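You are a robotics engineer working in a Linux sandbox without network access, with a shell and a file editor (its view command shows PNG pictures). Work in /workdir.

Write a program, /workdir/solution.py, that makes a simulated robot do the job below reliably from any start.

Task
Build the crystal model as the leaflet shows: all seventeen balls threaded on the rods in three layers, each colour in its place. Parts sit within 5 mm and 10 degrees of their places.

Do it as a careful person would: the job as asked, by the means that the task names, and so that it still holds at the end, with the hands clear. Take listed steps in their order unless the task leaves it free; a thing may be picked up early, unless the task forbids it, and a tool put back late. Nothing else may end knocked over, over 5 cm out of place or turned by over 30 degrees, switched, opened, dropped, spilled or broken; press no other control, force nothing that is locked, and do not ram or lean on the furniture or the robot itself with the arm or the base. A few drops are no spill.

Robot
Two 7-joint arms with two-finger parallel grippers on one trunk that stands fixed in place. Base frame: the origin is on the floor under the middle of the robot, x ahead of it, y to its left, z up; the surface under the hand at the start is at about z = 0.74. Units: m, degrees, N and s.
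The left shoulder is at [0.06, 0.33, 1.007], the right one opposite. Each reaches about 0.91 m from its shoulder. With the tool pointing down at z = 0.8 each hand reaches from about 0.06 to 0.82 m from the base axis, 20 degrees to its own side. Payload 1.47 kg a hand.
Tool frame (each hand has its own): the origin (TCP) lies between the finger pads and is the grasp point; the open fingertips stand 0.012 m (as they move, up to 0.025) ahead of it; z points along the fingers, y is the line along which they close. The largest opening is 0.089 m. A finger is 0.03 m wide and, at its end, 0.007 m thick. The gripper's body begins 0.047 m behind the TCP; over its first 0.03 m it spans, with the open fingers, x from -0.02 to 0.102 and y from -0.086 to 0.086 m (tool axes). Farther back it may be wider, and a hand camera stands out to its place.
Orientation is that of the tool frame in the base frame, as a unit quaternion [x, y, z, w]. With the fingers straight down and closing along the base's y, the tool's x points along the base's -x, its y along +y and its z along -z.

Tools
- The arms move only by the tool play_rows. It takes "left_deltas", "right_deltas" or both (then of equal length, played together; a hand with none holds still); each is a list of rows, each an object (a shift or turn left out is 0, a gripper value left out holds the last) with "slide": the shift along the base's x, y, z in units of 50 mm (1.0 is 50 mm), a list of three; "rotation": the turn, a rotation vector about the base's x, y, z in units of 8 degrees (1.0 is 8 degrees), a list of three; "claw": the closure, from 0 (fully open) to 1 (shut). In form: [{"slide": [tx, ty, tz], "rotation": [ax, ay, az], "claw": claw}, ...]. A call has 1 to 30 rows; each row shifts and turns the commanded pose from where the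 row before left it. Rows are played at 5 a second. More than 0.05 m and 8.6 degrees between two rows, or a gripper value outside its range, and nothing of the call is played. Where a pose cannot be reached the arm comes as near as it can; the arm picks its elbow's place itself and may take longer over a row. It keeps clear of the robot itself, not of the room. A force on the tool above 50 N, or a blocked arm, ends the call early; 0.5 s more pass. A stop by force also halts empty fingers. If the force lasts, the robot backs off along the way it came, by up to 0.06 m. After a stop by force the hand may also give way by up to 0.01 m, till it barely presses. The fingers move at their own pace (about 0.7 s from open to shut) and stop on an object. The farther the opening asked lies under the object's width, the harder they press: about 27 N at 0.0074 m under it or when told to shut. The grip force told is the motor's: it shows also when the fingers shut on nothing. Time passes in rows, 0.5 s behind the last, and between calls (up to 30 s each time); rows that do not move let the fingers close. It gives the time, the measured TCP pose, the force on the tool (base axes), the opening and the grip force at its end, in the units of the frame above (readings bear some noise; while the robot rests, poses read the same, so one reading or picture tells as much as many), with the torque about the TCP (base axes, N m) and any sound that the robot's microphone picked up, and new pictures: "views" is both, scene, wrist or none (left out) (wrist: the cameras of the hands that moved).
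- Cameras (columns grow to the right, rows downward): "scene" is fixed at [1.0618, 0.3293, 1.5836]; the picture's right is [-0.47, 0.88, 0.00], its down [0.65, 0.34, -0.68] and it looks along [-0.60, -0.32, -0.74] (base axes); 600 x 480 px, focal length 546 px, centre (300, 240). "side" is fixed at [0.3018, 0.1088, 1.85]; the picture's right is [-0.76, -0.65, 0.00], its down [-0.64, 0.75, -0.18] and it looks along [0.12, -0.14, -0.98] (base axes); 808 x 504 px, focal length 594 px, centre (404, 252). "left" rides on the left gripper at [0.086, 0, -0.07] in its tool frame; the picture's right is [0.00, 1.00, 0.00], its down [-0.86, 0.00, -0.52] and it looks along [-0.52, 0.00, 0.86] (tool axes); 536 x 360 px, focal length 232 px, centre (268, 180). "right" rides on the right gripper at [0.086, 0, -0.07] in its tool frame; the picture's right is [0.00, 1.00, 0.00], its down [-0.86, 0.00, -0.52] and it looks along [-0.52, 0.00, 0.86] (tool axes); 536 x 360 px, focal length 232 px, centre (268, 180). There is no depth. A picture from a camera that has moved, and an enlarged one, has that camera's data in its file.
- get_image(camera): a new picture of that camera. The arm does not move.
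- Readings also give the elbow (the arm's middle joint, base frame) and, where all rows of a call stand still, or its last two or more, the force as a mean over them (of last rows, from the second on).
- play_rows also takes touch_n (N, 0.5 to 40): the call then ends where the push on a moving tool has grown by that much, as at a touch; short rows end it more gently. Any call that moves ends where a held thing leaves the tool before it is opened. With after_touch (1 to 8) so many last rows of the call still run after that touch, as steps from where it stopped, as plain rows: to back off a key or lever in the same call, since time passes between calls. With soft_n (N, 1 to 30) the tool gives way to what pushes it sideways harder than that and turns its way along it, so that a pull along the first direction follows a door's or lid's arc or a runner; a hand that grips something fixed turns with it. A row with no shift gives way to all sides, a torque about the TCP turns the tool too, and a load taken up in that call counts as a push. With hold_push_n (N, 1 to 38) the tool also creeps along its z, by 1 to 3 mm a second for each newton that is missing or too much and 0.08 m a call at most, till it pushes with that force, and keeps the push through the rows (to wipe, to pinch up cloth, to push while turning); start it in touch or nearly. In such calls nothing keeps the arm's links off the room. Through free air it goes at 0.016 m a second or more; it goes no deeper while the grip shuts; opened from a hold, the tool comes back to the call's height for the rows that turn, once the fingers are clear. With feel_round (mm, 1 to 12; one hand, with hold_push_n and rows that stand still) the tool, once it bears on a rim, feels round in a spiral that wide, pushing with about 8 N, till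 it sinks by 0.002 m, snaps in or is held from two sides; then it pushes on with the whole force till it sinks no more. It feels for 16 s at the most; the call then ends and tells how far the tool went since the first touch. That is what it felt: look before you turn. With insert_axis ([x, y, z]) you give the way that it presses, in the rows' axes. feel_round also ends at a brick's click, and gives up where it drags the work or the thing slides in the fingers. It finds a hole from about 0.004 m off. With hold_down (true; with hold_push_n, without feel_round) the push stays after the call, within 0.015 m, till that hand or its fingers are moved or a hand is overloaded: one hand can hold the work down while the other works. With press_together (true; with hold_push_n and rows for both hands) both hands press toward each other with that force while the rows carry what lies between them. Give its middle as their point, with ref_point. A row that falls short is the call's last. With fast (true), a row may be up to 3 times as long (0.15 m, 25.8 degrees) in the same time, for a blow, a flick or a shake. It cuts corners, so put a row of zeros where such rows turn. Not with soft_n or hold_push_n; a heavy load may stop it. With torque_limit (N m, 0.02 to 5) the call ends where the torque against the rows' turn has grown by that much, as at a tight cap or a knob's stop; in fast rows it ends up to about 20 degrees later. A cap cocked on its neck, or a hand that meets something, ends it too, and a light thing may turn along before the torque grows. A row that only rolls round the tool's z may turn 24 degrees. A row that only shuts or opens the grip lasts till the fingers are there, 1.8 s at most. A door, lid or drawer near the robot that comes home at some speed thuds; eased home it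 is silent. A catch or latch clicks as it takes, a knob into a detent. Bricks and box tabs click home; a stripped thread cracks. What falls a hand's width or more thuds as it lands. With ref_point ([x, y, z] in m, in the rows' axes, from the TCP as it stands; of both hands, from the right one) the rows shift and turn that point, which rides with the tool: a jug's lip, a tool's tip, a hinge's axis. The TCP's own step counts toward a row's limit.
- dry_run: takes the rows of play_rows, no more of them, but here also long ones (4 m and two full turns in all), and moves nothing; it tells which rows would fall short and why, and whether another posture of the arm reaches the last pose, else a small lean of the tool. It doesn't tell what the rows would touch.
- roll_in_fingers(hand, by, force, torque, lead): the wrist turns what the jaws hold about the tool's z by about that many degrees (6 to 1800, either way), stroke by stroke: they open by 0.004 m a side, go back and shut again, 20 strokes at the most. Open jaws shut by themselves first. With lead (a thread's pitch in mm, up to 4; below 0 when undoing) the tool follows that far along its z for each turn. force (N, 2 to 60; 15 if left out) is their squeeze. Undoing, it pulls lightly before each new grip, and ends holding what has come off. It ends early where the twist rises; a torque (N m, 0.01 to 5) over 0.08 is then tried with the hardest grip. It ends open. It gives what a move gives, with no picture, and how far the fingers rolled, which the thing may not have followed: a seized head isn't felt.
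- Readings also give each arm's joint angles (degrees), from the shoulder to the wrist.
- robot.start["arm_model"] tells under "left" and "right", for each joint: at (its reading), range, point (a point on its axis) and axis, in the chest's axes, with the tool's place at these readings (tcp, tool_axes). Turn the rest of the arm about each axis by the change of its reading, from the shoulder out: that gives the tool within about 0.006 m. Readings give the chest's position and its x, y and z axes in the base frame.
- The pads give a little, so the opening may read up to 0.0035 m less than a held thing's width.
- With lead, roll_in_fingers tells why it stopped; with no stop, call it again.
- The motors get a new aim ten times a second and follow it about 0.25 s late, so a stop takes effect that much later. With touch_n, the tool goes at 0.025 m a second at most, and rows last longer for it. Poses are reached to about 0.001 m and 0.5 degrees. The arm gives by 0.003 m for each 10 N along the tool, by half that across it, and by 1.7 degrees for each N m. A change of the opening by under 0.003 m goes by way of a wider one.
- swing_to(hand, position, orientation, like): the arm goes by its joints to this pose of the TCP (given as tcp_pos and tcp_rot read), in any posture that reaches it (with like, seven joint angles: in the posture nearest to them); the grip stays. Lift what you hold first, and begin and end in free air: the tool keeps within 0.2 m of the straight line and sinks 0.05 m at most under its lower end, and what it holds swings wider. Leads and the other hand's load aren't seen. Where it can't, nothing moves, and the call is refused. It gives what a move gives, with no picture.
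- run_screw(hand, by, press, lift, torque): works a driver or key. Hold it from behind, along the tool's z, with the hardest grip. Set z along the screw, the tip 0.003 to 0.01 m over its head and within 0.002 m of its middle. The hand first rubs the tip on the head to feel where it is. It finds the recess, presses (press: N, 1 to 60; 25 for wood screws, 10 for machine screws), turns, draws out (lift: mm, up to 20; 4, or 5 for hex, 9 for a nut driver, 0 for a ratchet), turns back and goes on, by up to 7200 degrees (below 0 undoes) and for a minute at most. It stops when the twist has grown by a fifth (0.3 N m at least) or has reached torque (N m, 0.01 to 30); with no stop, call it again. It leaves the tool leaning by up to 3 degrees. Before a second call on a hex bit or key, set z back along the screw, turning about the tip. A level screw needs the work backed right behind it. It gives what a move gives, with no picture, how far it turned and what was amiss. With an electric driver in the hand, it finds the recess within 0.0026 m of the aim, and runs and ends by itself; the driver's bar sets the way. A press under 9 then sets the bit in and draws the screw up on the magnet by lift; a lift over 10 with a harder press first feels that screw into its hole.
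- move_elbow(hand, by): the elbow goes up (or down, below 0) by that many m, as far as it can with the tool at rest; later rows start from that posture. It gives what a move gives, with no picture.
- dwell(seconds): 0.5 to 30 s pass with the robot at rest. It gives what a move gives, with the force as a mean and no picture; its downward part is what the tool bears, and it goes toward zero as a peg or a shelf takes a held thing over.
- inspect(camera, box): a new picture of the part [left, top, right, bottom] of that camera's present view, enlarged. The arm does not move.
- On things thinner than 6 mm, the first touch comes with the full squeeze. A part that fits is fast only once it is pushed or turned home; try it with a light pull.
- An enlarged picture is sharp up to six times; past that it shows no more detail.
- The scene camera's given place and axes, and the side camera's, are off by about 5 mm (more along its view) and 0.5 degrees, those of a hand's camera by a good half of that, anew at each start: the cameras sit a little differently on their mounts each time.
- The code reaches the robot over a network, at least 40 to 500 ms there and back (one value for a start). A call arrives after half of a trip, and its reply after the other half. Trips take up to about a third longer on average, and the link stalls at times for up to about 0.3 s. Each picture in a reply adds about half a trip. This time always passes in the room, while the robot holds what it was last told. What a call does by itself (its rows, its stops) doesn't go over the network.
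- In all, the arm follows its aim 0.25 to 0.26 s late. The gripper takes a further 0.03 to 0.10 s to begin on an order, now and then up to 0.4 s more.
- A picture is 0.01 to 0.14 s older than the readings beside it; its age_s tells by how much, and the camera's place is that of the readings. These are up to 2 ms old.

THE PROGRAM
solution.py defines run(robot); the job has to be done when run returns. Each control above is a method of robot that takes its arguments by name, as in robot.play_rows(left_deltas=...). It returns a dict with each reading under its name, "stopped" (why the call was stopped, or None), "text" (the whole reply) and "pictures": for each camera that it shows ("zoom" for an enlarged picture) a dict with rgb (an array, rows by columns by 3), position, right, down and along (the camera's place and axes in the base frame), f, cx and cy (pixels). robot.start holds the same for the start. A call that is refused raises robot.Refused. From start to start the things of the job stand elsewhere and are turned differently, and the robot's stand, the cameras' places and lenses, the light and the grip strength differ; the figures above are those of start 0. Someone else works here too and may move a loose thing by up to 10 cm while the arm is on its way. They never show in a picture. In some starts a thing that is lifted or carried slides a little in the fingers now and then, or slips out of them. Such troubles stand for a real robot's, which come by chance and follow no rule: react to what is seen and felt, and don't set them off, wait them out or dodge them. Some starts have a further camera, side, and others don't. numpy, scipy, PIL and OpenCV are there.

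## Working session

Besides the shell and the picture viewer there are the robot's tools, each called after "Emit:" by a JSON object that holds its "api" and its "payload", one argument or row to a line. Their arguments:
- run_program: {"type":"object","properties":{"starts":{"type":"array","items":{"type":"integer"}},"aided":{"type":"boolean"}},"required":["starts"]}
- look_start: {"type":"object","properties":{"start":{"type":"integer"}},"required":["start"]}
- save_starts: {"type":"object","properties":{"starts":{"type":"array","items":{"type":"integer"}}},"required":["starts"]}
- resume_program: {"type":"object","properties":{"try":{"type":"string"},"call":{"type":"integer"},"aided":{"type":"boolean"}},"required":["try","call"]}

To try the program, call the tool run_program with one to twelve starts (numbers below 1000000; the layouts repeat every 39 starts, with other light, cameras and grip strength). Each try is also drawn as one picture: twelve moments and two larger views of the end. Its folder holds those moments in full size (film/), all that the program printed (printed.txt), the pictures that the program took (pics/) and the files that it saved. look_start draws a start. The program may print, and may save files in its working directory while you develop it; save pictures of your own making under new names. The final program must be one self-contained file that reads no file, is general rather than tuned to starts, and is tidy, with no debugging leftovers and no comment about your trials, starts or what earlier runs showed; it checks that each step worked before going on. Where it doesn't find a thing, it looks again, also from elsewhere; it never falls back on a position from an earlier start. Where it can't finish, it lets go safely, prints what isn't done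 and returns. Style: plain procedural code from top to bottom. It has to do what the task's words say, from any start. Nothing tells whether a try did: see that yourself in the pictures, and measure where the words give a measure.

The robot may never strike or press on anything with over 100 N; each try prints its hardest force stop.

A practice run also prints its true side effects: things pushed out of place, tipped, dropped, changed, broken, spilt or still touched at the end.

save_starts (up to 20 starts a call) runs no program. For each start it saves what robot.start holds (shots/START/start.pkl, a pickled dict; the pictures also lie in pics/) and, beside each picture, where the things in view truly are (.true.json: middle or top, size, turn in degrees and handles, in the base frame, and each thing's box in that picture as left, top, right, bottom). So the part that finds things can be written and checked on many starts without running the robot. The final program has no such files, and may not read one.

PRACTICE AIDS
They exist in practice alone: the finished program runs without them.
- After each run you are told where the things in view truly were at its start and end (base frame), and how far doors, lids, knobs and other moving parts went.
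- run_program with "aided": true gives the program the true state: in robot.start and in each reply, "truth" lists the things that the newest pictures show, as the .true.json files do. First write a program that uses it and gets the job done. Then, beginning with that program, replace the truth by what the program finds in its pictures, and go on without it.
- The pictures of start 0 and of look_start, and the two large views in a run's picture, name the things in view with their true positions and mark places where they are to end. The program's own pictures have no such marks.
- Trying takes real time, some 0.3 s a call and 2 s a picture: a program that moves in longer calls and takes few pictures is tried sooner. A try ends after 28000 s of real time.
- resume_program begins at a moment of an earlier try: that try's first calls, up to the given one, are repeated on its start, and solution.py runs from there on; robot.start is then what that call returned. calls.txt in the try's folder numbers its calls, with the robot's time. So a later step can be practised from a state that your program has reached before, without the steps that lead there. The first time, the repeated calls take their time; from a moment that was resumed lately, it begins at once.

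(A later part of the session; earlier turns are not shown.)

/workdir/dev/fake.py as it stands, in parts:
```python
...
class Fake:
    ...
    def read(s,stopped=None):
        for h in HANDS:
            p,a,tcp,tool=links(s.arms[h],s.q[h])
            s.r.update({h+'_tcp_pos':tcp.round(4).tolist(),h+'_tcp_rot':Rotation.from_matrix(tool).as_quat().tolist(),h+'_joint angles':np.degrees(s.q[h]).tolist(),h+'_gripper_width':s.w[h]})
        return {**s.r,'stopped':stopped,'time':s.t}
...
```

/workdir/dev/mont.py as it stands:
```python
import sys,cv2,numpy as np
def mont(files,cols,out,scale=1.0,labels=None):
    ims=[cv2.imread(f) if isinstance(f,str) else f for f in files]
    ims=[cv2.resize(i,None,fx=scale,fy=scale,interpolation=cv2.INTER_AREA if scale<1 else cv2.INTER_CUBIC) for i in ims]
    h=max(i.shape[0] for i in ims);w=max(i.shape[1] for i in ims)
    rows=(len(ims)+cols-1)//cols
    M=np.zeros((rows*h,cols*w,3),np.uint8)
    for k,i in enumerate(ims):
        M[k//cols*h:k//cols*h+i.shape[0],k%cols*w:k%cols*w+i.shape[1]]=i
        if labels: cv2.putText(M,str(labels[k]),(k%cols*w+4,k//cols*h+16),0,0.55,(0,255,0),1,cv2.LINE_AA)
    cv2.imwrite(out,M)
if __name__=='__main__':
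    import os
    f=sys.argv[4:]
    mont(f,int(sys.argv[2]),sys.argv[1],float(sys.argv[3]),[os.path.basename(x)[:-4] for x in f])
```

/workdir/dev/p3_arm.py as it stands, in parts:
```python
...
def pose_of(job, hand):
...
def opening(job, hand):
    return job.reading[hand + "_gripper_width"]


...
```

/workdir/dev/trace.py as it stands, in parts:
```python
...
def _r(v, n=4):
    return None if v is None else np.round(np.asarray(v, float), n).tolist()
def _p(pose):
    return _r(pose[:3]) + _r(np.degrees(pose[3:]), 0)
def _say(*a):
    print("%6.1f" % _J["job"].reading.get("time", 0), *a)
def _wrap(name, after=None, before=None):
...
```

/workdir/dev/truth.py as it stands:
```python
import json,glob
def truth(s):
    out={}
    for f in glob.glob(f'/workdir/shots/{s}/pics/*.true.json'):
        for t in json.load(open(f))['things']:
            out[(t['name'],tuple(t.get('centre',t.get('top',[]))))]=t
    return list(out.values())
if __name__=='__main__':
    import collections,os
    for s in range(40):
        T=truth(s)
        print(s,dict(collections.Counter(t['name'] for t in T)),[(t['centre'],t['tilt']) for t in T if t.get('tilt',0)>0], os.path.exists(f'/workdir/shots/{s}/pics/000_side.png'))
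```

```bash
cd /workdir && cat dev/p4_look.py dev/p5_task.py
```

```text
# ---------------------------------------------------------------- looking

def hand_camera(job, hand):
    """Where a hand's camera is now, without a new picture."""
    cam, pose = job.arms[hand].cam, pose_of(job, hand)
    tool = rotation(pose).as_matrix()
    return {**cam, "eye": pose[:3] + tool @ cam["eye"], "axes": tool @ cam["axes"]}


def take_picture(job, name):
    cam = camera(job.robot.get_image(camera=name)["pictures"][name])
    return remounted(cam, job.arms[name].mount) if name in HANDS else cam


def take_close_up(job, hand, place, reach):
    """An enlarged picture of what lies within reach of a place; its camera is not corrected for the mount."""
    cam = remounted(hand_camera(job, hand), job.arms[hand].mount)
    size = np.array(cam["rgb"].shape[1::-1])
    half = size * min(0.5, reach * cam["f"] / ((place - cam["eye"]) @ cam["axes"][:, 2]) / size[1])
    middle = np.clip(project(cam, place), half, size - half)
    box = np.rint([*(middle - half), *(middle + half)]).astype(int).tolist()
    return camera(job.robot.inspect(camera=hand, box=box)["pictures"]["zoom"])


def view_options(job, hand, place, distance, aim=(0, -0.1), turn=None, steepness=0.7):
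    """Poses from which a hand's camera looks down at a place, and their costs.

    Wished for are the distance, the place's spot in the picture (tangents), and a turn from the easy yaw.
    """
    arm = job.arms[hand]
    yaws, pitches, distances = grid(yaws_at(arm, place), np.radians([0, 15, 30, 45]), distance + np.arange(4) * 0.03).T
    sight = arm.cam["axes"] @ unit([*aim, 1])
    poses = poses_holding(pitched(yaws, pitches), arm.cam["eye"] + distances[:, None] * sight, place)
    costs = strain(job, hand, poses) + 0.4 * pitches + 4 * (distances - distance)
    if turn is not None:
        costs += np.abs(yaws - easy_yaw(arm, place) - turn)
    good = (rotation(poses).apply(sight)[:, 2] < -steepness) & (clearance(job, poses, hand_spheres(WIDE), job.balls) > 0.025)
    return poses, np.where(good, costs, np.inf)


def go_to_view(job, hands, place, distance, **wishes):
    """Takes the handiest of these hands to where it sees the place, and gives its name; None if none gets there."""
    options = {hand: view_options(job, hand, place, distance, **wishes) for hand in hands}
    for hand in sorted(hands, key=lambda name: options[name][1].min()):
        if np.isfinite(options[hand][1].min()):
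            make_room_for(job, hand)
            if go_to_best(job, hand, *options[hand], width=WIDE) is not None:
                return hand
    return None


def resting_level(local):
    """The level of a ball's middle where it rests at these places of the kit's frame."""
    on_base = (np.abs(local[..., :2]) < BASE_HALF + 0.003).all(-1)
    on_tray = (np.abs(local[..., :2]) < TRAY_HALF + 0.006).all(-1)
    return HALF_BORE + np.select([on_base, on_tray], [0, TRAY_LEVEL], TABLE_LEVEL)


def resting_place(job, cam, point):
    """Where a ball that is seen in the direction of this point rests: on the base, the tray or the table."""
    for level in (0, TRAY_LEVEL, TABLE_LEVEL):
        place = at_height(cam, point, job.kit[2] + level + HALF_BORE)
        if resting_level(to_frame(job.kit, place)) >= level + HALF_BORE:
            break
    return place


def note_balls(job, cam, around=None, reach=0.6):
    """Enters the loose balls that a picture shows around a place in the job's list, and gives their entries."""
    middle = np.zeros(2) if around is None else to_frame(job.kit, around)[:2]
    rows, columns = (np.arange(max(at - reach, low), min(at + reach, high), 0.003) for at, (low, high) in zip(middle, BENCH))
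    local = grid(rows, columns, [0]).reshape(len(rows), len(columns), 3)
    local[..., 2] = resting_level(local)
    places = from_frame(job.kit, local)
    allowed = (leaflet_gap(job, places) > 0.008) & (np.linalg.norm(local[..., :2], axis=-1) > PITCH + 0.015)
    seen = []
    for point, colour, sure in spot_balls(cam, places, allowed):
        place = resting_place(job, cam, point)
        doubt = 0.025 * np.linalg.norm(place - cam["eye"])
        if sure < (0.3 if colour == "white" else 0.25):
            continue
        ball = min(job.balls, key=lambda known: np.linalg.norm(known.middle - place), default=None)
        if ball is None or np.linalg.norm(ball.middle - place) > 0.03:
            ball = Ball(place, colour)
            job.balls.append(ball)
        if doubt < ball.doubt or np.linalg.norm(ball.middle - place) > doubt + ball.doubt:
            ball.middle, ball.colour, ball.doubt = place, colour, doubt
        ball.sure = max(ball.sure, sure)
        seen.append(ball)
    return seen


def look_at_ball(job, hand, ball):
    """Finds a ball under the hand anew, with its bore and its neighbours. False if it isn't there."""
    cam = take_picture(job, hand)
    ball.doubt = np.inf
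    if ball not in note_balls(job, cam, ball.middle, 0.15):
        job.balls.remove(ball)
        return False
    bore, plainness = find_bore(cam, ball.middle)
    if plainness < 0.7:
        cam = remounted(take_close_up(job, hand, ball.middle, 1.6 * RADIUS), job.arms[hand].mount)
        ball.middle = resting_place(job, cam, fit_ball(cam, ball.middle, 0.15, 0.06)[0])
        bore, plainness = find_bore(cam, ball.middle)
    facing = unit(cam["eye"] - ball.middle)
    if plainness > 0.55:
        ball.bore, ball.blind = bore, ()
    elif ball.bore is None or abs(facing @ ball.bore) > 0.45:
        ball.bore, ball.blind = None, (*ball.blind, facing)
    return True


def look_in_hand(job, hand, offset):
    """The held ball's middle and bore in the tool frame, and its colour; None if the hand is empty."""
    if opening(job, hand) < HOLDING:
        return None
    arm, pose = job.arms[hand], pose_of(job, hand)
    cam = take_close_up(job, hand, pose[:3] + rotation(pose).apply(offset), 1.6 * RADIUS)
    cam = remounted({**cam, "eye": arm.cam["eye"], "axes": arm.cam["axes"]}, arm.mount)
    middle, share = fit_ball(cam, offset, 0.4, 0.12)
    bore, plainness = find_bore(cam, middle)
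    return SimpleNamespace(offset=middle if share > 0.25 else offset, colour=ball_colour(cam, middle),
                           bore=-np.sign(bore[2]) * bore if share > 0.25 and plainness > 0.55 else None)


def survey_kit(job):
    """Finds the rods exactly, and how each hand's camera sits on its mount, from looks at the dots from all round."""
    sightings = []
    for hand in sorted(HANDS, key=lambda name: HANDS[name] * job.kit[1]):
        way = np.sign(pose_of(job, hand)[5] - easy_yaw(job.arms[hand], job.kit))
        for turn, distance, aim in ((2.2, 0.4, (0, -0.1)), (1.3, 0.26, (0.3, -0.25)), (0.3, 0.4, (-0.3, 0)),
                                    (-0.5, 0.26, (0, 0.1)), (-1.3, 0.4, (0.3, -0.4)), (-2.2, 0.26, (-0.3, -0.1))):
            if not go_to_view(job, [hand], job.kit[:3], distance, aim=aim, turn=way * turn):
                continue
            known = bool(sightings)
            cam = take_close_up(job, hand, job.kit[:3], 0.07 if known else 0.12)
            frame, score = match_base(remounted(cam, job.arms[hand].mount), job.kit,
                                      *((0.018, 0.07) if known else (0.039, np.pi)))
            dots = fit_dots(remounted(cam, job.arms[hand].mount), frame)
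            if score > 0.4 and len(dots) >= 4:
                sightings.append((hand, cam, dots))
                job.kit, mounts, miss = fit_mounts(sightings, frame)
                for name, mount in mounts.items():
                    job.arms[name].mount = mount
    return all(sum(name == hand for name, _, _ in sightings) >= 3 for hand in HANDS) and miss < 1


def survey_leaflet(job):
    """Finds where the leaflet stands, so that the hands keep clear of it."""
    for aside, turn in ((0, None), (0.08, 1.5), (-0.08, -1.5), (0, 0)):
        place = from_frame(job.leaflet, [0.07, aside, 0.09])
        hand = go_to_view(job, HANDS, place, 0.38, aim=(0, -0.35), turn=turn, steepness=0.5)
        if hand:
            cam = take_picture(job, hand)
            frame, score = match_leaflet([cam], job.kit)
            if score > 0.45:
                job.leaflet = frame
                note_balls(job, cam)
                return True
    return False


def search(job, colour):
    """Looks over the bench till a loose ball of this colour shows: from afar, then closer by and from other sides."""
    def found():
        return any(ball.colour == colour for ball in job.balls)

    for name in job.fixed_cameras:
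        note_balls(job, take_picture(job, name))
    for distance, turn, rows, columns in ((0.33, None, (-0.17, 0.1), (-0.4, -0.14, 0.14, 0.4)),
                                          (0.25, 0.0, (-0.3, -0.05, 0.16), steps(0.44, 0.22))):
        for x, y in sorted(grid(rows, columns).tolist(), key=lambda place: place[1]):
            if found():
                return
            place = from_frame(job.kit, [x, y, TABLE_LEVEL])
            hand = go_to_view(job, HANDS, place, distance, turn=turn)
            if hand:
                note_balls(job, take_picture(job, hand), place, 0.35)
    if not found():
        raise Stuck(f"no loose {colour} ball is to be seen")


# ---------------------------------------------------------------- planning

def grip_offsets(pitches, depths):
    """Where a ball's middle is to lie in the tool frame: near the fingertips, and toward their lower corners."""
    return np.column_stack([np.clip(-0.011 * pitches, -0.006, 0.006), 0 * pitches, FINGERTIP - depths])


def upright_attitudes(yaws, bore):
    """For each yaw, the lean that stands a bore of the tool frame upright."""
    tipped = rotation(np.column_stack([np.zeros((len(yaws), 5)), yaws])).apply(bore)
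    leans = np.cross(tipped, UP) / np.sinc(np.arccos(tipped[:, 2:].clip(-1, 1)) / np.pi)
    return np.column_stack([leans[:, :2], yaws])


def thread_options(job, hand, rod, offset, bore, yaws=None):
    """Poses that hold a ball upright on a rod's tip, how far the fingers let it sink from each, and their costs."""
    arm, place = job.arms[hand], from_frame(job.kit, rod) + (ROD_LENGTH + HALF_BORE) * UP
    poses = poses_holding(upright_attitudes(yaws_at(arm, place) if yaws is None else yaws, bore), offset, place)
    insertions = np.minimum(clearance(job, poses, hand_spheres(2 * RADIUS, LET_GO), []) - 0.001, FULL_INSERTION)
    costs = strain(job, hand, shifted(poses, OVER_ROD * UP)) + 80 * np.maximum(0.009 - insertions, 0)
    return poses, insertions, np.where((insertions > LEAST_INSERTION) & (-bore[2] > 0.75), costs, np.inf)


def thread_costs(job, rod):
    """For each hand, what it costs to thread a ball that is held at each pitch and depth."""
    tables = {}
    for hand in HANDS:
        tables[hand] = np.full((len(GRIP_PITCHES), len(GRIP_DEPTHS)), np.inf)
        for row, column in np.ndindex(tables[hand].shape):
            pitch = GRIP_PITCHES[row]
            if -0.3 < pitch < 0.6:
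                offset = grip_offsets(np.array([pitch]), GRIP_DEPTHS[column])[0]
                _, insertions, costs = thread_options(job, hand, rod, offset, np.array([np.sin(pitch), 0, -np.cos(pitch)]))
                tables[hand][row, column] = np.where(insertions > LEAST_INSERTION + 0.001, costs, np.inf).min()
        tables[hand] -= 0.5 * job.arms[hand].parked
    return tables


def grasp_options(job, hand, ball, table):
    """Poses in which a hand can take a ball, the ball's middle in the tool frame at each, and their costs.

    The table tells what threading then costs; a ball that is held unfit for that has to be put down once more.
    """
    arm = job.arms[hand]
    yaws, pitches, column = grid(yaws_at(arm, ball.middle), GRIP_PITCHES, range(len(GRIP_DEPTHS))).T
    column = column.astype(int)
    depths = np.take(GRIP_DEPTHS, column)
    offsets = grip_offsets(pitches, depths)
    poses = poses_holding(pitched(yaws, pitches), offsets, ball.middle)
    costs = strain(job, hand, shifted(poses, HOVER * UP)) + 0.7 * np.abs(pitches) + 50 * (max(GRIP_DEPTHS) - depths)
    if ball.bore is None:
        sights = unit(rotation(poses).apply(arm.cam["eye"] - offsets) + HOVER * UP)
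        costs += 3 + sum(8 * np.maximum(sights @ blind - 0.7, 0) for blind in ball.blind)
    else:
        bores = rotation(poses).inv().apply(ball.bore)
        bores *= -np.sign(bores[:, 2:])
        pitch, roll = np.arctan2(bores[:, 0], -bores[:, 2]), np.abs(np.arcsin(bores[:, 1]))
        direct = table[np.abs(pitch[:, None] - GRIP_PITCHES).argmin(1), column] + np.where(roll < 0.2, 3 * roll, np.inf)
        left_over = np.hypot(np.maximum(np.abs(pitch - 0.1) - 0.6, 0), np.maximum(roll - 0.1, 0))
        costs += np.minimum(direct, 2.5 + 3 * left_over)
    near = np.isfinite(costs)
    if near.any():
        gaps = clearance(job, poses[near], hand_spheres(AROUND_BALL), [other for other in job.balls if other is not ball])
        costs[near] += np.where(gaps > -0.004, 3 * np.maximum(1 - gaps / 0.005, 0) ** 2 + 8 * (gaps < 0), np.inf)
    return poses, offsets, costs + ball.tries + 2 * max(0.6 - ball.sure, 0)


def choose_ball(job, balls, tables):
    """The ball that is easiest to take, the hand for it, and what that costs."""
    def nearness(ball):
        return min(np.linalg.norm(ball.middle - pose_of(job, hand)[:3]) + job.arms[hand].parked for hand in HANDS)

    best = None, None, np.inf
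    for ball in sorted(balls, key=nearness):
        for hand in HANDS:
            cost = grasp_options(job, hand, ball, tables[hand])[2].min()
            if cost < best[2]:
                best = ball, hand, cost
        if best[2] < 0.9:
            break
    return best


def free_places(job, hand):
    """Flat places on and before the tray where a hand may put a ball down for the hand nearest the rods, best first."""
    local = np.vstack([grid([-0.0375, 0.0375], [-0.24, -0.17, 0.17, 0.24], [0]), grid([-0.17, -0.22], steps(0.35, 0.05), [0])])
    local[:, 2] = resting_level(local)
    places = from_frame(job.kit, local)
    room = np.min([np.linalg.norm(places - ball.middle, axis=1) for ball in job.balls] + [np.full(len(places), 0.12)], axis=0)
    shoulder = min((arm.points[0, :2] for arm in job.arms.values()), key=lambda point: np.linalg.norm(point - job.kit[:2]))
    costs = (2 * np.abs(np.linalg.norm(places[:, :2] - shoulder, axis=1) - 0.48) - 12 * room
             + 0.5 * np.linalg.norm(places - pose_of(job, hand)[:3], axis=1)
             + 4 * np.maximum(np.linalg.norm(places[:, :2] - job.arms[hand].points[0, :2], axis=1) - 0.58, 0))
    return [places[index] for index in np.argsort(costs) if room[index] > 0.06]


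# ---------------------------------------------------------------- handling

def pick_up(job, hand, ball, table):
    """Looks at a ball closely, takes it and lifts it. Gives how it lies in the hand, or None if it wasn't taken."""
    make_room_for(job, hand)
    ball.tries += 1
    seen_from = None
    for _ in range(4):
        poses, offsets, costs = grasp_options(job, hand, ball, table)
        if seen_from is not None:
            same = np.linalg.norm(poses[:, 3:] - seen_from[3:], axis=1) < 0.1
            best = np.argmin(costs - 0.4 * same)
            if same[best] and costs[best] < np.inf and np.linalg.norm(poses[best, :2] - seen_from[:2]) < 0.03:
                break
        best = go_to_best(job, hand, shifted(poses, HOVER * UP), costs, AROUND_BALL, then_down=HOVER)
        if best is None or not look_at_ball(job, hand, ball):
            return None
        seen_from = poses[best]
    else:
        return None
    grasp = poses[best]
    if np.linalg.norm(grasp[:2] - pose_of(job, hand)[:2]) > 0.005:
        glide(job, hand, shifted(grasp, HOVER * UP))
    if not (glide(job, hand, shifted(grasp, 0.01 * UP), 0.025, touch_n=5) and glide(job, hand, grasp, 0.02, touch_n=5)):
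        glide(job, hand, shifted(grasp, HOVER * UP))
        return None
    settle(job, hand, grasp, 0.0008)
    set_fingers(job, hand, SQUEEZE)
    if not HOLDING < opening(job, hand) < 2 * RADIUS + 0.003:
        set_fingers(job, hand, AROUND_BALL)
        rise(job, hand, HOVER)
        return None
    job.balls.remove(ball)
    rise(job, hand, HOVER)
    return look_in_hand(job, hand, offsets[best])


def put_down(job, hand, held):
    """Sets the held ball down on a free place, with its bore as nearly upright as the hand can lean."""
    arm = job.arms[hand]
    for place in free_places(job, hand)[:6]:
        upright = upright_attitudes(yaws_at(arm, place), -UP if held.bore is None else held.bore)
        tilt = np.linalg.norm(upright[0, :2])
        leans = np.unique(np.minimum(tilt, np.radians([0, 10, 20, 28, 35, 45])))
        attitudes = np.vstack([upright * [lean / (tilt + 1e-9), lean / (tilt + 1e-9), 1] for lean in leans])
        poses = poses_holding(attitudes, held.offset, place)
        costs = strain(job, hand, shifted(poses, HOVER * UP)) + 5 * (tilt - np.linalg.norm(poses[:, 3:5], axis=1))
        costs[clearance(job, poses, hand_spheres(2 * RADIUS, LET_GO), job.balls) < 0.0015] = np.inf
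        best = go_to_best(job, hand, shifted(poses, HOVER * UP), costs, load=held.offset, then_down=HOVER)
        if opening(job, hand) < HOLDING:
            return
        if best is None:
            continue
        if not glide(job, hand, shifted(poses[best], 0.008 * UP), 0.025, touch_n=5):
            job.balls.append(Ball(place, None))
            glide(job, hand, shifted(poses[best], HOVER * UP))
            continue
        glide(job, hand, shifted(poses[best], -0.004 * UP), 0.006, touch_n=3)
        pose = pose_of(job, hand)
        set_fingers(job, hand, LET_GO)
        rise(job, hand, HOVER)
        job.balls.append(Ball(pose[:3] + rotation(pose).apply(held.offset), held.colour, sure=1.0,
                              bore=None if held.bore is None else rotation(pose).apply(held.bore)))
        return
    raise Stuck("there is no free place to put a ball down")


def thread(job, hand, rod, held):
    """Carries the held ball over a rod and lets it go once the rod is well in its bore. False if it wasn't."""
    poses, _, costs = thread_options(job, hand, rod, held.offset, held.bore)
    best = go_to_best(job, hand, shifted(poses, OVER_ROD * UP), costs, load=held.offset, then_down=2 * OVER_ROD)
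    if best is None:
        return False
    yaw = poses[best, 5:]
    for shift in [(0, 0), (0, 0), *(0.0015 * circle(5))]:
        seen = look_in_hand(job, hand, held.offset)
        if seen is None:
            return False
        held.offset, held.bore = seen.offset, seen.bore
        if held.bore is None:
            return False
        (tip,), (insertion,), (cost,) = thread_options(job, hand, rod, held.offset, held.bore, yaw)
        if np.isinf(cost):
            return False
        tip = shifted(tip, [*shift, 0])
        if np.linalg.norm((pose_of(job, hand) - tip) * [1, 1, 0, 0.1, 0.1, 0]) > 0.005:
            glide(job, hand, shifted(tip, OVER_ROD * UP))
        if glide(job, hand, shifted(tip, 0.003 * UP), 0.02, touch_n=5):
            settle(job, hand, shifted(tip, 0.002 * UP), 0.0006)
            glide(job, hand, shifted(tip, -insertion * UP), 0.01, touch_n=6)
            if tip[2] - pose_of(job, hand)[2] > 0.004 and opening(job, hand) > HOLDING:
                set_fingers(job, hand, LET_GO)
                rise(job, hand, HOVER)
                return True
        rise(job, hand, tip[2] + OVER_ROD - pose_of(job, hand)[2], speed=0.05)
    return False


def is_seated(job, hand, step):
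    rod, colour, level = step
    cam = remounted(take_close_up(job, hand, job.kit[:3] + 0.06 * UP, 0.1), job.arms[hand].mount)
    return True


def place_ball(job, step):
    """One attempt at a step of the leaflet: fetches a ball of its colour and threads it, or gets it ready for that."""
    rod, colour, _ = step
    if not any(ball.colour == colour for ball in job.balls):
        search(job, colour)
    tables = thread_costs(job, rod)
    wanted = [ball for ball in job.balls if ball.colour == colour]
    ball, hand, cost = choose_ball(job, wanted, tables)
    if cost > 8:
        in_the_way = [other for other in job.balls if other.colour != colour
                      and any(np.linalg.norm(other.middle - one.middle) < 0.065 for one in wanted)]
        ball, hand, cost = min((ball, hand, cost), choose_ball(job, in_the_way, tables), key=lambda choice: choice[2])
    if ball is None:
        job.balls = [other for other in job.balls if other.colour != colour]
        return False
    held = pick_up(job, hand, ball, tables[hand])
    if held is None:
        return False
    job.held = held
    if held.colour == colour and held.bore is not None and thread(job, hand, rod, held):
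        return is_seated(job, hand, step)
    if opening(job, hand) > HOLDING:
        put_down(job, hand, held)
    return False


def find_kit(job):
    cams = [camera(picture) for picture in job.robot.start["pictures"].values()]
    place, score = spot_base(cams)
    job.kit = np.append(place, 0)
    job.leaflet, score = match_leaflet(cams, job.kit)
    job.leaflet[0] -= 0.03
    if not survey_kit(job):
        raise Stuck("the rods were not found")
    if not survey_leaflet(job):
        raise Stuck("the leaflet was not found")
    for name in job.fixed_cameras:
        note_balls(job, take_picture(job, name))


def run(robot):
    start = robot.start
    job = SimpleNamespace(robot=robot, reading=start, arms={hand: describe_arm(start, hand) for hand in HANDS},
                          fixed_cameras=[name for name in start["pictures"] if name not in HANDS],
                          kit=None, leaflet=None, balls=[], built=[])
    try:
        find_kit(job)
        for step in STEPS:
            if not any(place_ball(job, step) for _ in range(12)):
                raise Stuck("a ball could not be threaded")
            job.built.append(step)
    except (Stuck, robot.Refused) as trouble:
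        print(f"Not done: {len(STEPS) - len(job.built)} balls are not in place, because {trouble}.")
    for hand in HANDS:
        park(job, hand)
```

```bash
cd /workdir && cat dev/lib.py dev/hdr.py 2>/dev/null; cat dev/fake.py dev/trace.py
```

```text
import sys; sys.path.insert(0,'/workdir/dev')
from hdr import *
import glob as _g
for _f in sorted(_g.glob('/workdir/dev/p[0-9]_*.py')): exec(compile(open(_f).read(),_f,'exec'))
np.set_printoptions(precision=4,suppress=True,linewidth=200)
import cv2, numpy as np, json, glob, pickle, sys, time
from scipy.optimize import least_squares
from scipy.spatial.transform import Rotation
sys.path.insert(0,'/workdir/dev')
from mont import mont
from truth import truth
RADIUS=0.02; MOUTH=0.005
def loadpic(f):
    p={k:(np.array(v) if isinstance(v,list) else v) for k,v in json.load(open(f[:-4]+'.json')).items()}
    p['rgb']=cv2.imread(f)[...,::-1].copy(); return p
def start(s): return pickle.load(open(f'/workdir/shots/{s}/start.pkl','rb'))
BORE_EDGES=((0.0046,0.01946,0.12),(0.003,0.0179,0.2))
"""Kinematic stand-in for the robot: tests the planning only."""
exec(open('/workdir/dev/lib.py').read())
import collections
WORLD=np.load('/workdir/tmp/world.npy')
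class Fake:
    class Refused(Exception): pass
    def __init__(s,i,seed=0):
        s.start=start(i); s.r={k:v for k,v in s.start.items() if k not in('pictures','arm_model')}
        s.arms={h:describe_arm(s.start,h) for h in HANDS}
        s.q={h:np.radians(s.start[h+'_joint angles']) for h in HANDS}
        s.cmd={h:list(links(s.arms[h],s.q[h])[2:]) for h in HANDS}
        s.w={h:WIDE for h in HANDS}; s.held={h:None for h in HANDS}; s.t=0; s.n=collections.Counter(); s.notes=[]
        w=WORLD[i%39]; rng=np.random.default_rng(seed+i)
        s.world=SimpleNamespace(kit=w[:4].copy(),leaflet=w[4:8].copy(),built=[])
        s.balls=[]
        for t in truth(i):
            a=np.radians(t.get('tilt',0)); z=rng.uniform(0,6.28)
            s.balls.append(Ball(np.array(t['centre'],float),t['name'].split()[0],bore=np.array([np.sin(a)*np.cos(z),np.sin(a)*np.sin(z),np.cos(a)])))
        s.balls.append(Ball(w[8:11].copy(),'white',bore=UP))
        if i%39 in (12,21): s.balls[-1].middle[:2]={12:(0.42,-0.405),21:(0.68,-0.31)}[i%39]
        for b in s.balls: b.middle[2]=w[2]+resting_level(to_frame(w[:4],b.middle))
        P=np.array([b.middle for b in s.balls])
        for _ in range(40):
            if leaflet_gap(s.world,P).min()<0.0195: s.world.leaflet[0]+=0.001
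        s.mingap=1; s.wall=1; s.apart=1
    def read(s,stopped=None):
        for h in HANDS:
            p,a,tcp,tool=links(s.arms[h],s.q[h])
            s.r.update({h+'_tcp_pos':tcp.round(4).tolist(),h+'_tcp_rot':Rotation.from_matrix(tool).as_quat().tolist(),h+'_joint angles':np.degrees(s.q[h]).tolist(),h+'_gripper_width':s.w[h]})
        return {**s.r,'stopped':stopped,'time':s.t}
    def track(s,h):
        arm=s.arms[h]
        for _ in range(6):
            p,a,tcp,tool=links(arm,s.q[h]); e=np.append(s.cmd[h][0]-tcp,cv2.Rodrigues(s.cmd[h][1]@tool.T)[0])
            if np.linalg.norm(e)<1e-4: break
            J=np.vstack([np.cross(a,tcp-p).T,a.T]); s.q[h]=(s.q[h]+J.T@np.linalg.solve(J@J.T+1e-5*np.eye(6),e)).clip(*arm.range.T)
        if np.linalg.norm(e)>0.004: s.notes.append(('short',h,round(np.linalg.norm(e),3)))
        if h=='right' and s.t>4: s.wall=min(s.wall,p[3,1]-0.138-(s.world.kit[1]-0.62))
        o='left' if h=='right' else 'right'; po=links(s.arms[o],s.q[o])
        d=np.linalg.norm(np.vstack([p[3:],tcp])[:,None]-np.vstack([po[0][3:],po[2]]),axis=2).min(); s.apart=min(s.apart,d)
        s.read(); job=SimpleNamespace(arms=s.arms,reading=s.r); pose=pose_of(job,h)
        g=clearance(s.world,pose[None],hand_spheres(s.w[h]),[b for b in s.balls if np.linalg.norm(b.middle-tcp)>0.06 or s.w[h]>0.051])[0]
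        if g<0: s.notes.append(('hit',h,round(g,4),tcp.round(3).tolist()))
        s.mingap=min(s.mingap,g)
    def play_rows(s,left_deltas=None,right_deltas=None,touch_n=None,**k):
        h='left' if left_deltas else 'right'; rows=left_deltas or right_deltas; s.n['calls']+=1; s.t+=0.8
        assert len(rows)<=30
        for r in rows:
            d=np.array(r.get('slide',[0,0,0]))*0.05; w=np.radians(np.array(r.get('rotation',[0,0,0]))*8.)
            assert np.linalg.norm(d)<=0.05 and np.linalg.norm(w)<np.radians(8.6),(d,w)
            s.cmd[h]=[s.cmd[h][0]+d,cv2.Rodrigues(w)[0]@s.cmd[h][1]]; s.t+=0.2
            if 'claw' in r: s.claw(h,(1-r['claw'])*WIDE)
            s.track(h)
        return s.read()
    def claw(s,h,w):
        _,_,tcp,tool=links(s.arms[h],s.q[h])
        if w<0.039 and s.held[h] is None:
            b=min(s.balls,key=lambda b:np.linalg.norm(b.middle-tcp))
            if np.linalg.norm(b.middle-tcp)<0.022:
                s.balls.remove(b); s.held[h]=(b,(b.middle-tcp)@tool,b.bore@tool); s.n['grips']+=1; s.n['deep%d'%round(1000*(FINGERTIP-s.held[h][1][2]))]+=1
        if w>0.041 and s.held[h]:
            b,o,a=s.held[h]; s.held[h]=None; b.middle=tcp+tool@o; b.bore=tool@a
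            if b.middle[2]>0.86:
                step=STEPS[len(s.world.built)]; assert step[1]==b.colour and np.linalg.norm((from_frame(s.world.kit,step[0])-b.middle)[:2])<0.001 and abs(b.bore[2])>0.999
                s.world.built.append(step); s.n[h]+=1
            else:
                if abs(b.bore[2])>0.97: b.bore=UP
                b.middle[2]=s.world.kit[2]+resting_level(to_frame(s.world.kit,b.middle)); s.balls.append(b)
        s.w[h]=0.0395 if s.held[h] else w
    def swing_to(s,hand,position,orientation,like):
        s.n['swings']+=1; s.t+=1.5; s.q[hand]=np.radians(like); s.track(hand); return s.read()
def fake_look(job,hand,ball):
    r=job.robot; r.n['looks']+=1; r.t+=2
    b=min(r.balls,key=lambda b:np.linalg.norm(b.middle-ball.middle)); ball.middle=b.middle.copy(); ball.sure=1
    f=unit(hand_camera(job,hand)['eye']-b.middle)
    if abs(f@b.bore)>0.36: ball.bore,ball.blind=b.bore,()
    elif ball.bore is None or abs(f@ball.bore)>0.45: ball.bore,ball.blind=None,(*ball.blind,f)
    return True
def fake_hand(job,hand,offset):
    r=job.robot; r.t+=2; b,o,a=r.held[hand]
    return SimpleNamespace(offset=o,colour=b.colour,bore=-np.sign(a[2])*a if abs(unit(job.arms[hand].cam['eye']-o)@a)>0.38 else None)
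def fake_close(job,hand,place,reach):
    job.robot.t+=2; c=hand_camera(job,hand); c['f']*=4; return c
def fake_dots(cam,frame): return [(rod,project(cam,from_frame(CUR.world.kit,rod))) for rod in BLUE_RODS]
_fm=fit_mounts
def fake_mounts(sightings,frame):
    CUR.sight=sightings; return CUR.world.kit.copy(),{h:np.zeros(6) for h in HANDS},0
def fake_note(job,cam,*a):
    if not job.balls and not job.built: job.balls=[Ball(b.middle.copy(),b.colour,sure=1) for b in job.robot.balls]
_ml=match_leaflet
look_at_ball=fake_look; look_in_hand=fake_hand; take_close_up=fake_close; fit_dots=fake_dots; fit_mounts=fake_mounts; note_balls=fake_note
match_base=lambda cam,g,*a:(g,1); take_picture=lambda job,n:hand_camera(job,n) if n in HANDS else None
def match_leaflet(cams,kit):
    if len(cams)==1:
        P=from_frame(CUR.world.leaflet,LEAFLET_PATCHES[:,1:2]*[np.sin(LEAFLET_LEAN),0,np.cos(LEAFLET_LEAN)]+LEAFLET_PATCHES[:,:1]*[0,1,0])
        CUR.leafpix=project(cams[0],P).round().astype(int).tolist()
    return CUR.world.leaflet.copy(),1
is_seated=lambda *a:True
def calib_error(r):
    """spread of the ball-minus-rod error per unit noise"""
    rng=np.random.default_rng(0); out=[]
    for k in range(6):
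        S=[(h,c,[(rod,project(c,from_frame(r.world.kit,rod)+sh+rng.normal(0,1e-4,3))) for rod,_ in d]) for h,c,d in r.sight for sh in [rng.normal(0,1.5e-4,3)]]
        kit,m,_=_fm(S,r.world.kit); o=np.array([0,0,0.012])
        out.append(np.r_[kit[:3]-r.world.kit[:3],[np.linalg.norm((lambda c,c0:c['eye']+c['axes']@((o-c0['eye'])@c0['axes'])-o)(remounted(r.arms[h].cam,m[h]),r.arms[h].cam)) for h in HANDS]])
    return (np.sqrt((np.array(out)**2).mean(0))*1000).round(2)
if __name__=='__main__':
    if sys.argv[1]=='-v': sys.argv.pop(1); exec(open('/workdir/dev/trace.py').read())
    for i in map(int,sys.argv[1:]):
        CUR=r=Fake(i); t=time.time(); run(r)
        print(i,r.world.kit[:2],'built',len(r.world.built),'t',round(r.t),'cpu',round(time.time()-t),dict(r.n),'gap',round(r.mingap,4),'wall',round(r.wall,3),'apart',round(r.apart,2),len(r.notes),r.notes[:3],'cal',len(r.sight),calib_error(r),flush=True)
        if len(sys.argv)<4: print(r.leafpix)


# ---------------------------------------------------------------- practice only
import time as _time
_J = {}
def _r(v, n=4):
    return None if v is None else np.round(np.asarray(v, float), n).tolist()
def _p(pose):
    return _r(pose[:3]) + _r(np.degrees(pose[3:]), 0)
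def _say(*a):
    print("%6.1f" % _J["job"].reading.get("time", 0), *a)
def _wrap(name, after=None, before=None):
    f = globals()[name]
    def g(*a, **k):
        if a and isinstance(a[0], SimpleNamespace) and hasattr(a[0], "robot"):
            _J["job"] = a[0]
        if before: before(*a, **k)
        out = f(*a, **k)
        if after: after(out, *a, **k)
        return out
    globals()[name] = g
def _ball(b):
    return None if b is None else (b.colour, _r(b.middle), _r(b.bore, 2), round(b.sure, 2), b.tries)
_wrap("place_ball", before=lambda job, step: _say("=== step", len(job.built), step[1], _r(step[0][:2], 3), "known", len(job.balls)))
_wrap("choose_ball", lambda o, job, *a: _say("choose", _ball(o[0]), o[1], round(o[2], 2)))
_wrap("go_to_best", lambda o, job, hand, poses, costs, *a, **k: _say("  go", hand, "FAILED" if o is None else (_p(poses[o]), round(costs[o], 2)), "best", round(np.min(costs), 2), "at", _p(pose_of(job, hand)), "elbow", _r(job.reading.get(hand + "_elbow"), 2), job.reading["stopped"] or ""))
_wrap("elbow_swing", lambda o, job, hand, poses: (o is None or len(o)) and _say("    swing", None if o is None else len(o), _p(poses[-1]), _r(job.reading[hand + "_joint angles"], 0)))
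_wrap("look_at_ball", lambda o, job, hand, ball: _say("  look", o, _ball(ball)))
_wrap("look_in_hand", lambda o, job, hand, offset: _say("  in hand", o and (o.colour, _r(o.offset * 1000, 1), _r(o.bore, 2)), "was", _r(offset * 1000, 1), "w", opening(job, hand)))
_wrap("put_down", before=lambda job, hand, held: _say("put down"))
_wrap("search", before=lambda job, colour: _say("SEARCH", colour))
_wrap("thread", lambda o, job, *a: _say("threaded", o))
```

```bash
cd /workdir && cat >> dev/trace.py <<'EOF'
_wrap("match_base", lambda o, *a: _say("  base", _r(o[0]), round(o[1], 2)))
_wrap("fit_dots", lambda o, *a: _say("  dots", len(o)))
_wrap("fit_mounts", lambda o, *a: _say("  kit", _r(o[0]), {h: _r(m * 1000, 1) for h, m in o[1].items()}, round(o[2], 2)))
_wrap("match_leaflet", lambda o, *a: print("  leaflet", _r(o[0], 3), round(o[1], 2)))
_wrap("note_balls", lambda o, job, *a: _say("  noted", len(o), "known", len(job.balls), {c: sum(b.colour == c for b in job.balls) for c in ("blue", "orange", "white")}))
_wrap("play", lambda o, job, hand, poses, *a, **k: o or _say("    STOP", hand, job.reading["stopped"], "at", _p(pose_of(job, hand)), "aim", _p(poses[-1]), "F", job.reading[hand + "_ft_force"], "w", opening(job, hand)))
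EOF
cat > dev/build.sh <<'EOF'
#!/bin/bash
cd /workdir
if [ "$1" = final ]; then cat dev/p[0-9]_*.py > solution.py; else cat dev/p[0-9]_*.py dev/trace.py > solution.py; fi
python3 -c "import ast,sys; ast.parse(open('/workdir/solution.py').read())" && wc -l solution.py
EOF
chmod +x dev/build.sh; dev/build.sh
```

```text
1132 solution.py
```

Emit:
{"api": "run_program", "payload": {
  "starts": [0]
}}

```text
start 0: the program ran to its end; ended at 552 s after 369 calls; force stops 0; side effects: none; picture: runs/009_start0/film.png
truly, at the start (base frame, m): blue ball middle [0.331, 0.018, 0.759], turned 98.0 degrees; blue ball middle [0.652, 0.268, 0.767], turned -55.0 degrees; blue ball middle [0.717, -0.162, 0.759], turned -174.0 degrees; blue ball middle [0.698, 0.039, 0.767], turned 119.0 degrees; blue ball middle [0.356, 0.296, 0.759], turned 49.0 degrees; blue ball middle [0.668, -0.296, 0.767], turned 17.0 degrees; blue ball middle [0.75, -0.095, 0.76], turned 165.0 degrees; orange ball middle [0.519, -0.149, 0.767], turned 69.0 degrees; orange ball middle [0.74, 0.17, 0.76], turned -159.0 degrees; orange ball middle [0.476, 0.172, 0.767], turned -126.0 degrees; blue ball middle [0.593, -0.383, 0.759], turned 43.0 degrees; blue ball middle [0.375, -0.208, 0.759], turned -119.0 degrees; blue ball middle [0.399, -0.298, 0.759], turned -72.0 degrees; blue ball middle [0.564, 0.429, 0.759], turned 52.0 degrees; blue ball middle [0.55, 0.186, 0.767], turned -64.0 degrees; blue ball middle [0.39, -0.099, 0.759], turned -128.0 degrees
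truly, at the end (base frame, m): blue ball middle [0.58, 0.061, 0.783], turned 55.0 degrees; blue ball middle [0.615, 0.0, 0.783], turned -100.0 degrees; blue ball middle [0.616, 0.0, 0.846], turned -173.0 degrees; blue ball middle [0.58, -0.021, 0.783], turned -5.0 degrees; blue ball middle [0.58, -0.021, 0.846], turned 56.0 degrees; blue ball middle [0.58, 0.061, 0.846], turned 169.0 degrees; orange ball middle [0.592, 0.041, 0.815], turned 123.0 degrees; orange ball middle [0.556, 0.02, 0.815], turned -121.0 degrees; orange ball middle [0.592, -0.001, 0.815], turned -124.0 degrees; blue ball middle [0.544, 0.041, 0.846], turned 104.0 degrees; blue ball middle [0.544, 0.041, 0.783], turned -101.0 degrees; blue ball middle [0.616, 0.04, 0.846], turned -146.0 degrees; blue ball middle [0.58, 0.02, 0.846], turned 49.0 degrees; blue ball middle [0.616, 0.04, 0.783], turned -61.0 degrees; blue ball middle [0.544, -0.001, 0.783], turned -4.0 degrees; white ball middle [0.544, -0.001, 0.846], turned -18.0 degrees
83.0], np.float64(1.31)) best 1.31 at [0.6668, -0.2983, 0.8238, 0.0, 0.0, 183.0] elbow [0.27, -0.24, 1.2] 
 481.4   noted 1 known 3 {'blue': 2, 'orange': 0, 'white': 1}
 481.4   look True ('blue', [0.6679, -0.2959, 0.7663], [-0.0, 0.02, 1.0], np.float64(0.9), 1)
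 489.5   in hand ('blue', [0.3, -0.6, 11.3], [-0.02, 0.04, -1.0]) was [-0.0, 0.0, 9.5] w 0.0393
 493.8   go right ([0.5798, -0.0213, 0.9133, -2.0, -1.0, 231.0], np.float64(0.17)) best 0.17 at [0.5801, -0.0203, 0.912, -3.0, -1.0, 231.0] elbow [0.2, -0.19, 1.23] 
 493.8   in hand ('blue', [0.4, -0.6, 11.2], [-0.01, 0.03, -1.0]) was [0.3, -0.6, 11.3] w 0.0393
 500.9 threaded True
 500.9 === step 15 blue [-0.036, 0.02] known 2
 500.9 choose ('blue', [0.5935, -0.3828, 0.7583], [0.0, 0.0, 1.0], np.float64(0.98), 0) right 0.35
 504.2   go right ([0.5935, -0.3828, 0.8178, 0.0, 0.0, 224.0], np.float64(1.35)) best 1.35 at [0.5942, -0.383, 0.8192, -0.0, 0.0, 224.0] elbow [0.23, -0.28, 1.24] 
 504.2   noted 2 known 2 {'blue': 1, 'orange': 0, 'white': 1}
 504.2   look True ('blue', [0.5928, -0.3831, 0.7583], [0.01, 0.01, 1.0], np.float64(0.98), 1)
 511.3   in hand ('blue', [0.1, -0.6, 10.6], [-0.01, -0.01, -1.0]) was [-0.0, 0.0, 9.5] w 0.0394
 516.4   go right ([0.5448, 0.0407, 0.9126, -1.0, 0.0, 297.0], np.float64(0.32)) best 0.32 at [0.5455, 0.0406, 0.9123, -1.0, 0.0, 297.0] elbow [0.2, -0.19, 1.23] 
 516.4   in hand ('blue', [0.5, -0.6, 10.4], [-0.02, -0.01, -1.0]) was [0.1, -0.6, 10.6] w 0.0394
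 526.4 threaded True
 526.4 === step 16 white [-0.036, -0.02] known 1
 526.4 choose ('white', [0.53, -0.3422, 0.7583], [0.0, 0.0, 1.0], np.float64(0.65), 0) right 0.36
 529.9   go right ([0.53, -0.3422, 0.8178, 0.0, 0.0, 259.0], np.float64(1.36)) best 1.36 at [0.5282, -0.3396, 0.8194, 0.0, 0.0, 259.0] elbow [0.18, -0.29, 1.28] 
 529.9   noted 1 known 1 {'blue': 0, 'orange': 0, 'white': 1}
 529.9   look True ('white', [0.5294, -0.3416, 0.7583], [0.01, 0.02, 1.0], np.float64(0.72), 1)
 537.0   in hand ('white', [-5.2, -0.3, 15.1], [-0.02, -0.01, -1.0]) was [-0.0, 0.0, 9.5] w 0.0385
 541.5   go right ([0.546, 0.0045, 0.9169, -1.0, 1.0, 254.0], np.float64(0.12)) best 0.12 at [0.547, 0.0051, 0.9155, -0.0, 1.0, 254.0] elbow [0.19, -0.2, 1.24] 
 541.5   in hand ('white', [-2.9, -0.2, 13.0], [0.01, -0.01, -1.0]) was [-5.2, -0.3, 15.1] w 0.0385
 548.5 threaded True
 551.7   go right ([0.39, -0.3591, 0.94, 0.0, -0.0, 235.0], np.float64(0.16)) best 0.16 at [0.3892, -0.3588, 0.9387, 0.0, -0.0, 235.0] elbow [-0.02, -0.42, 1.28]
```

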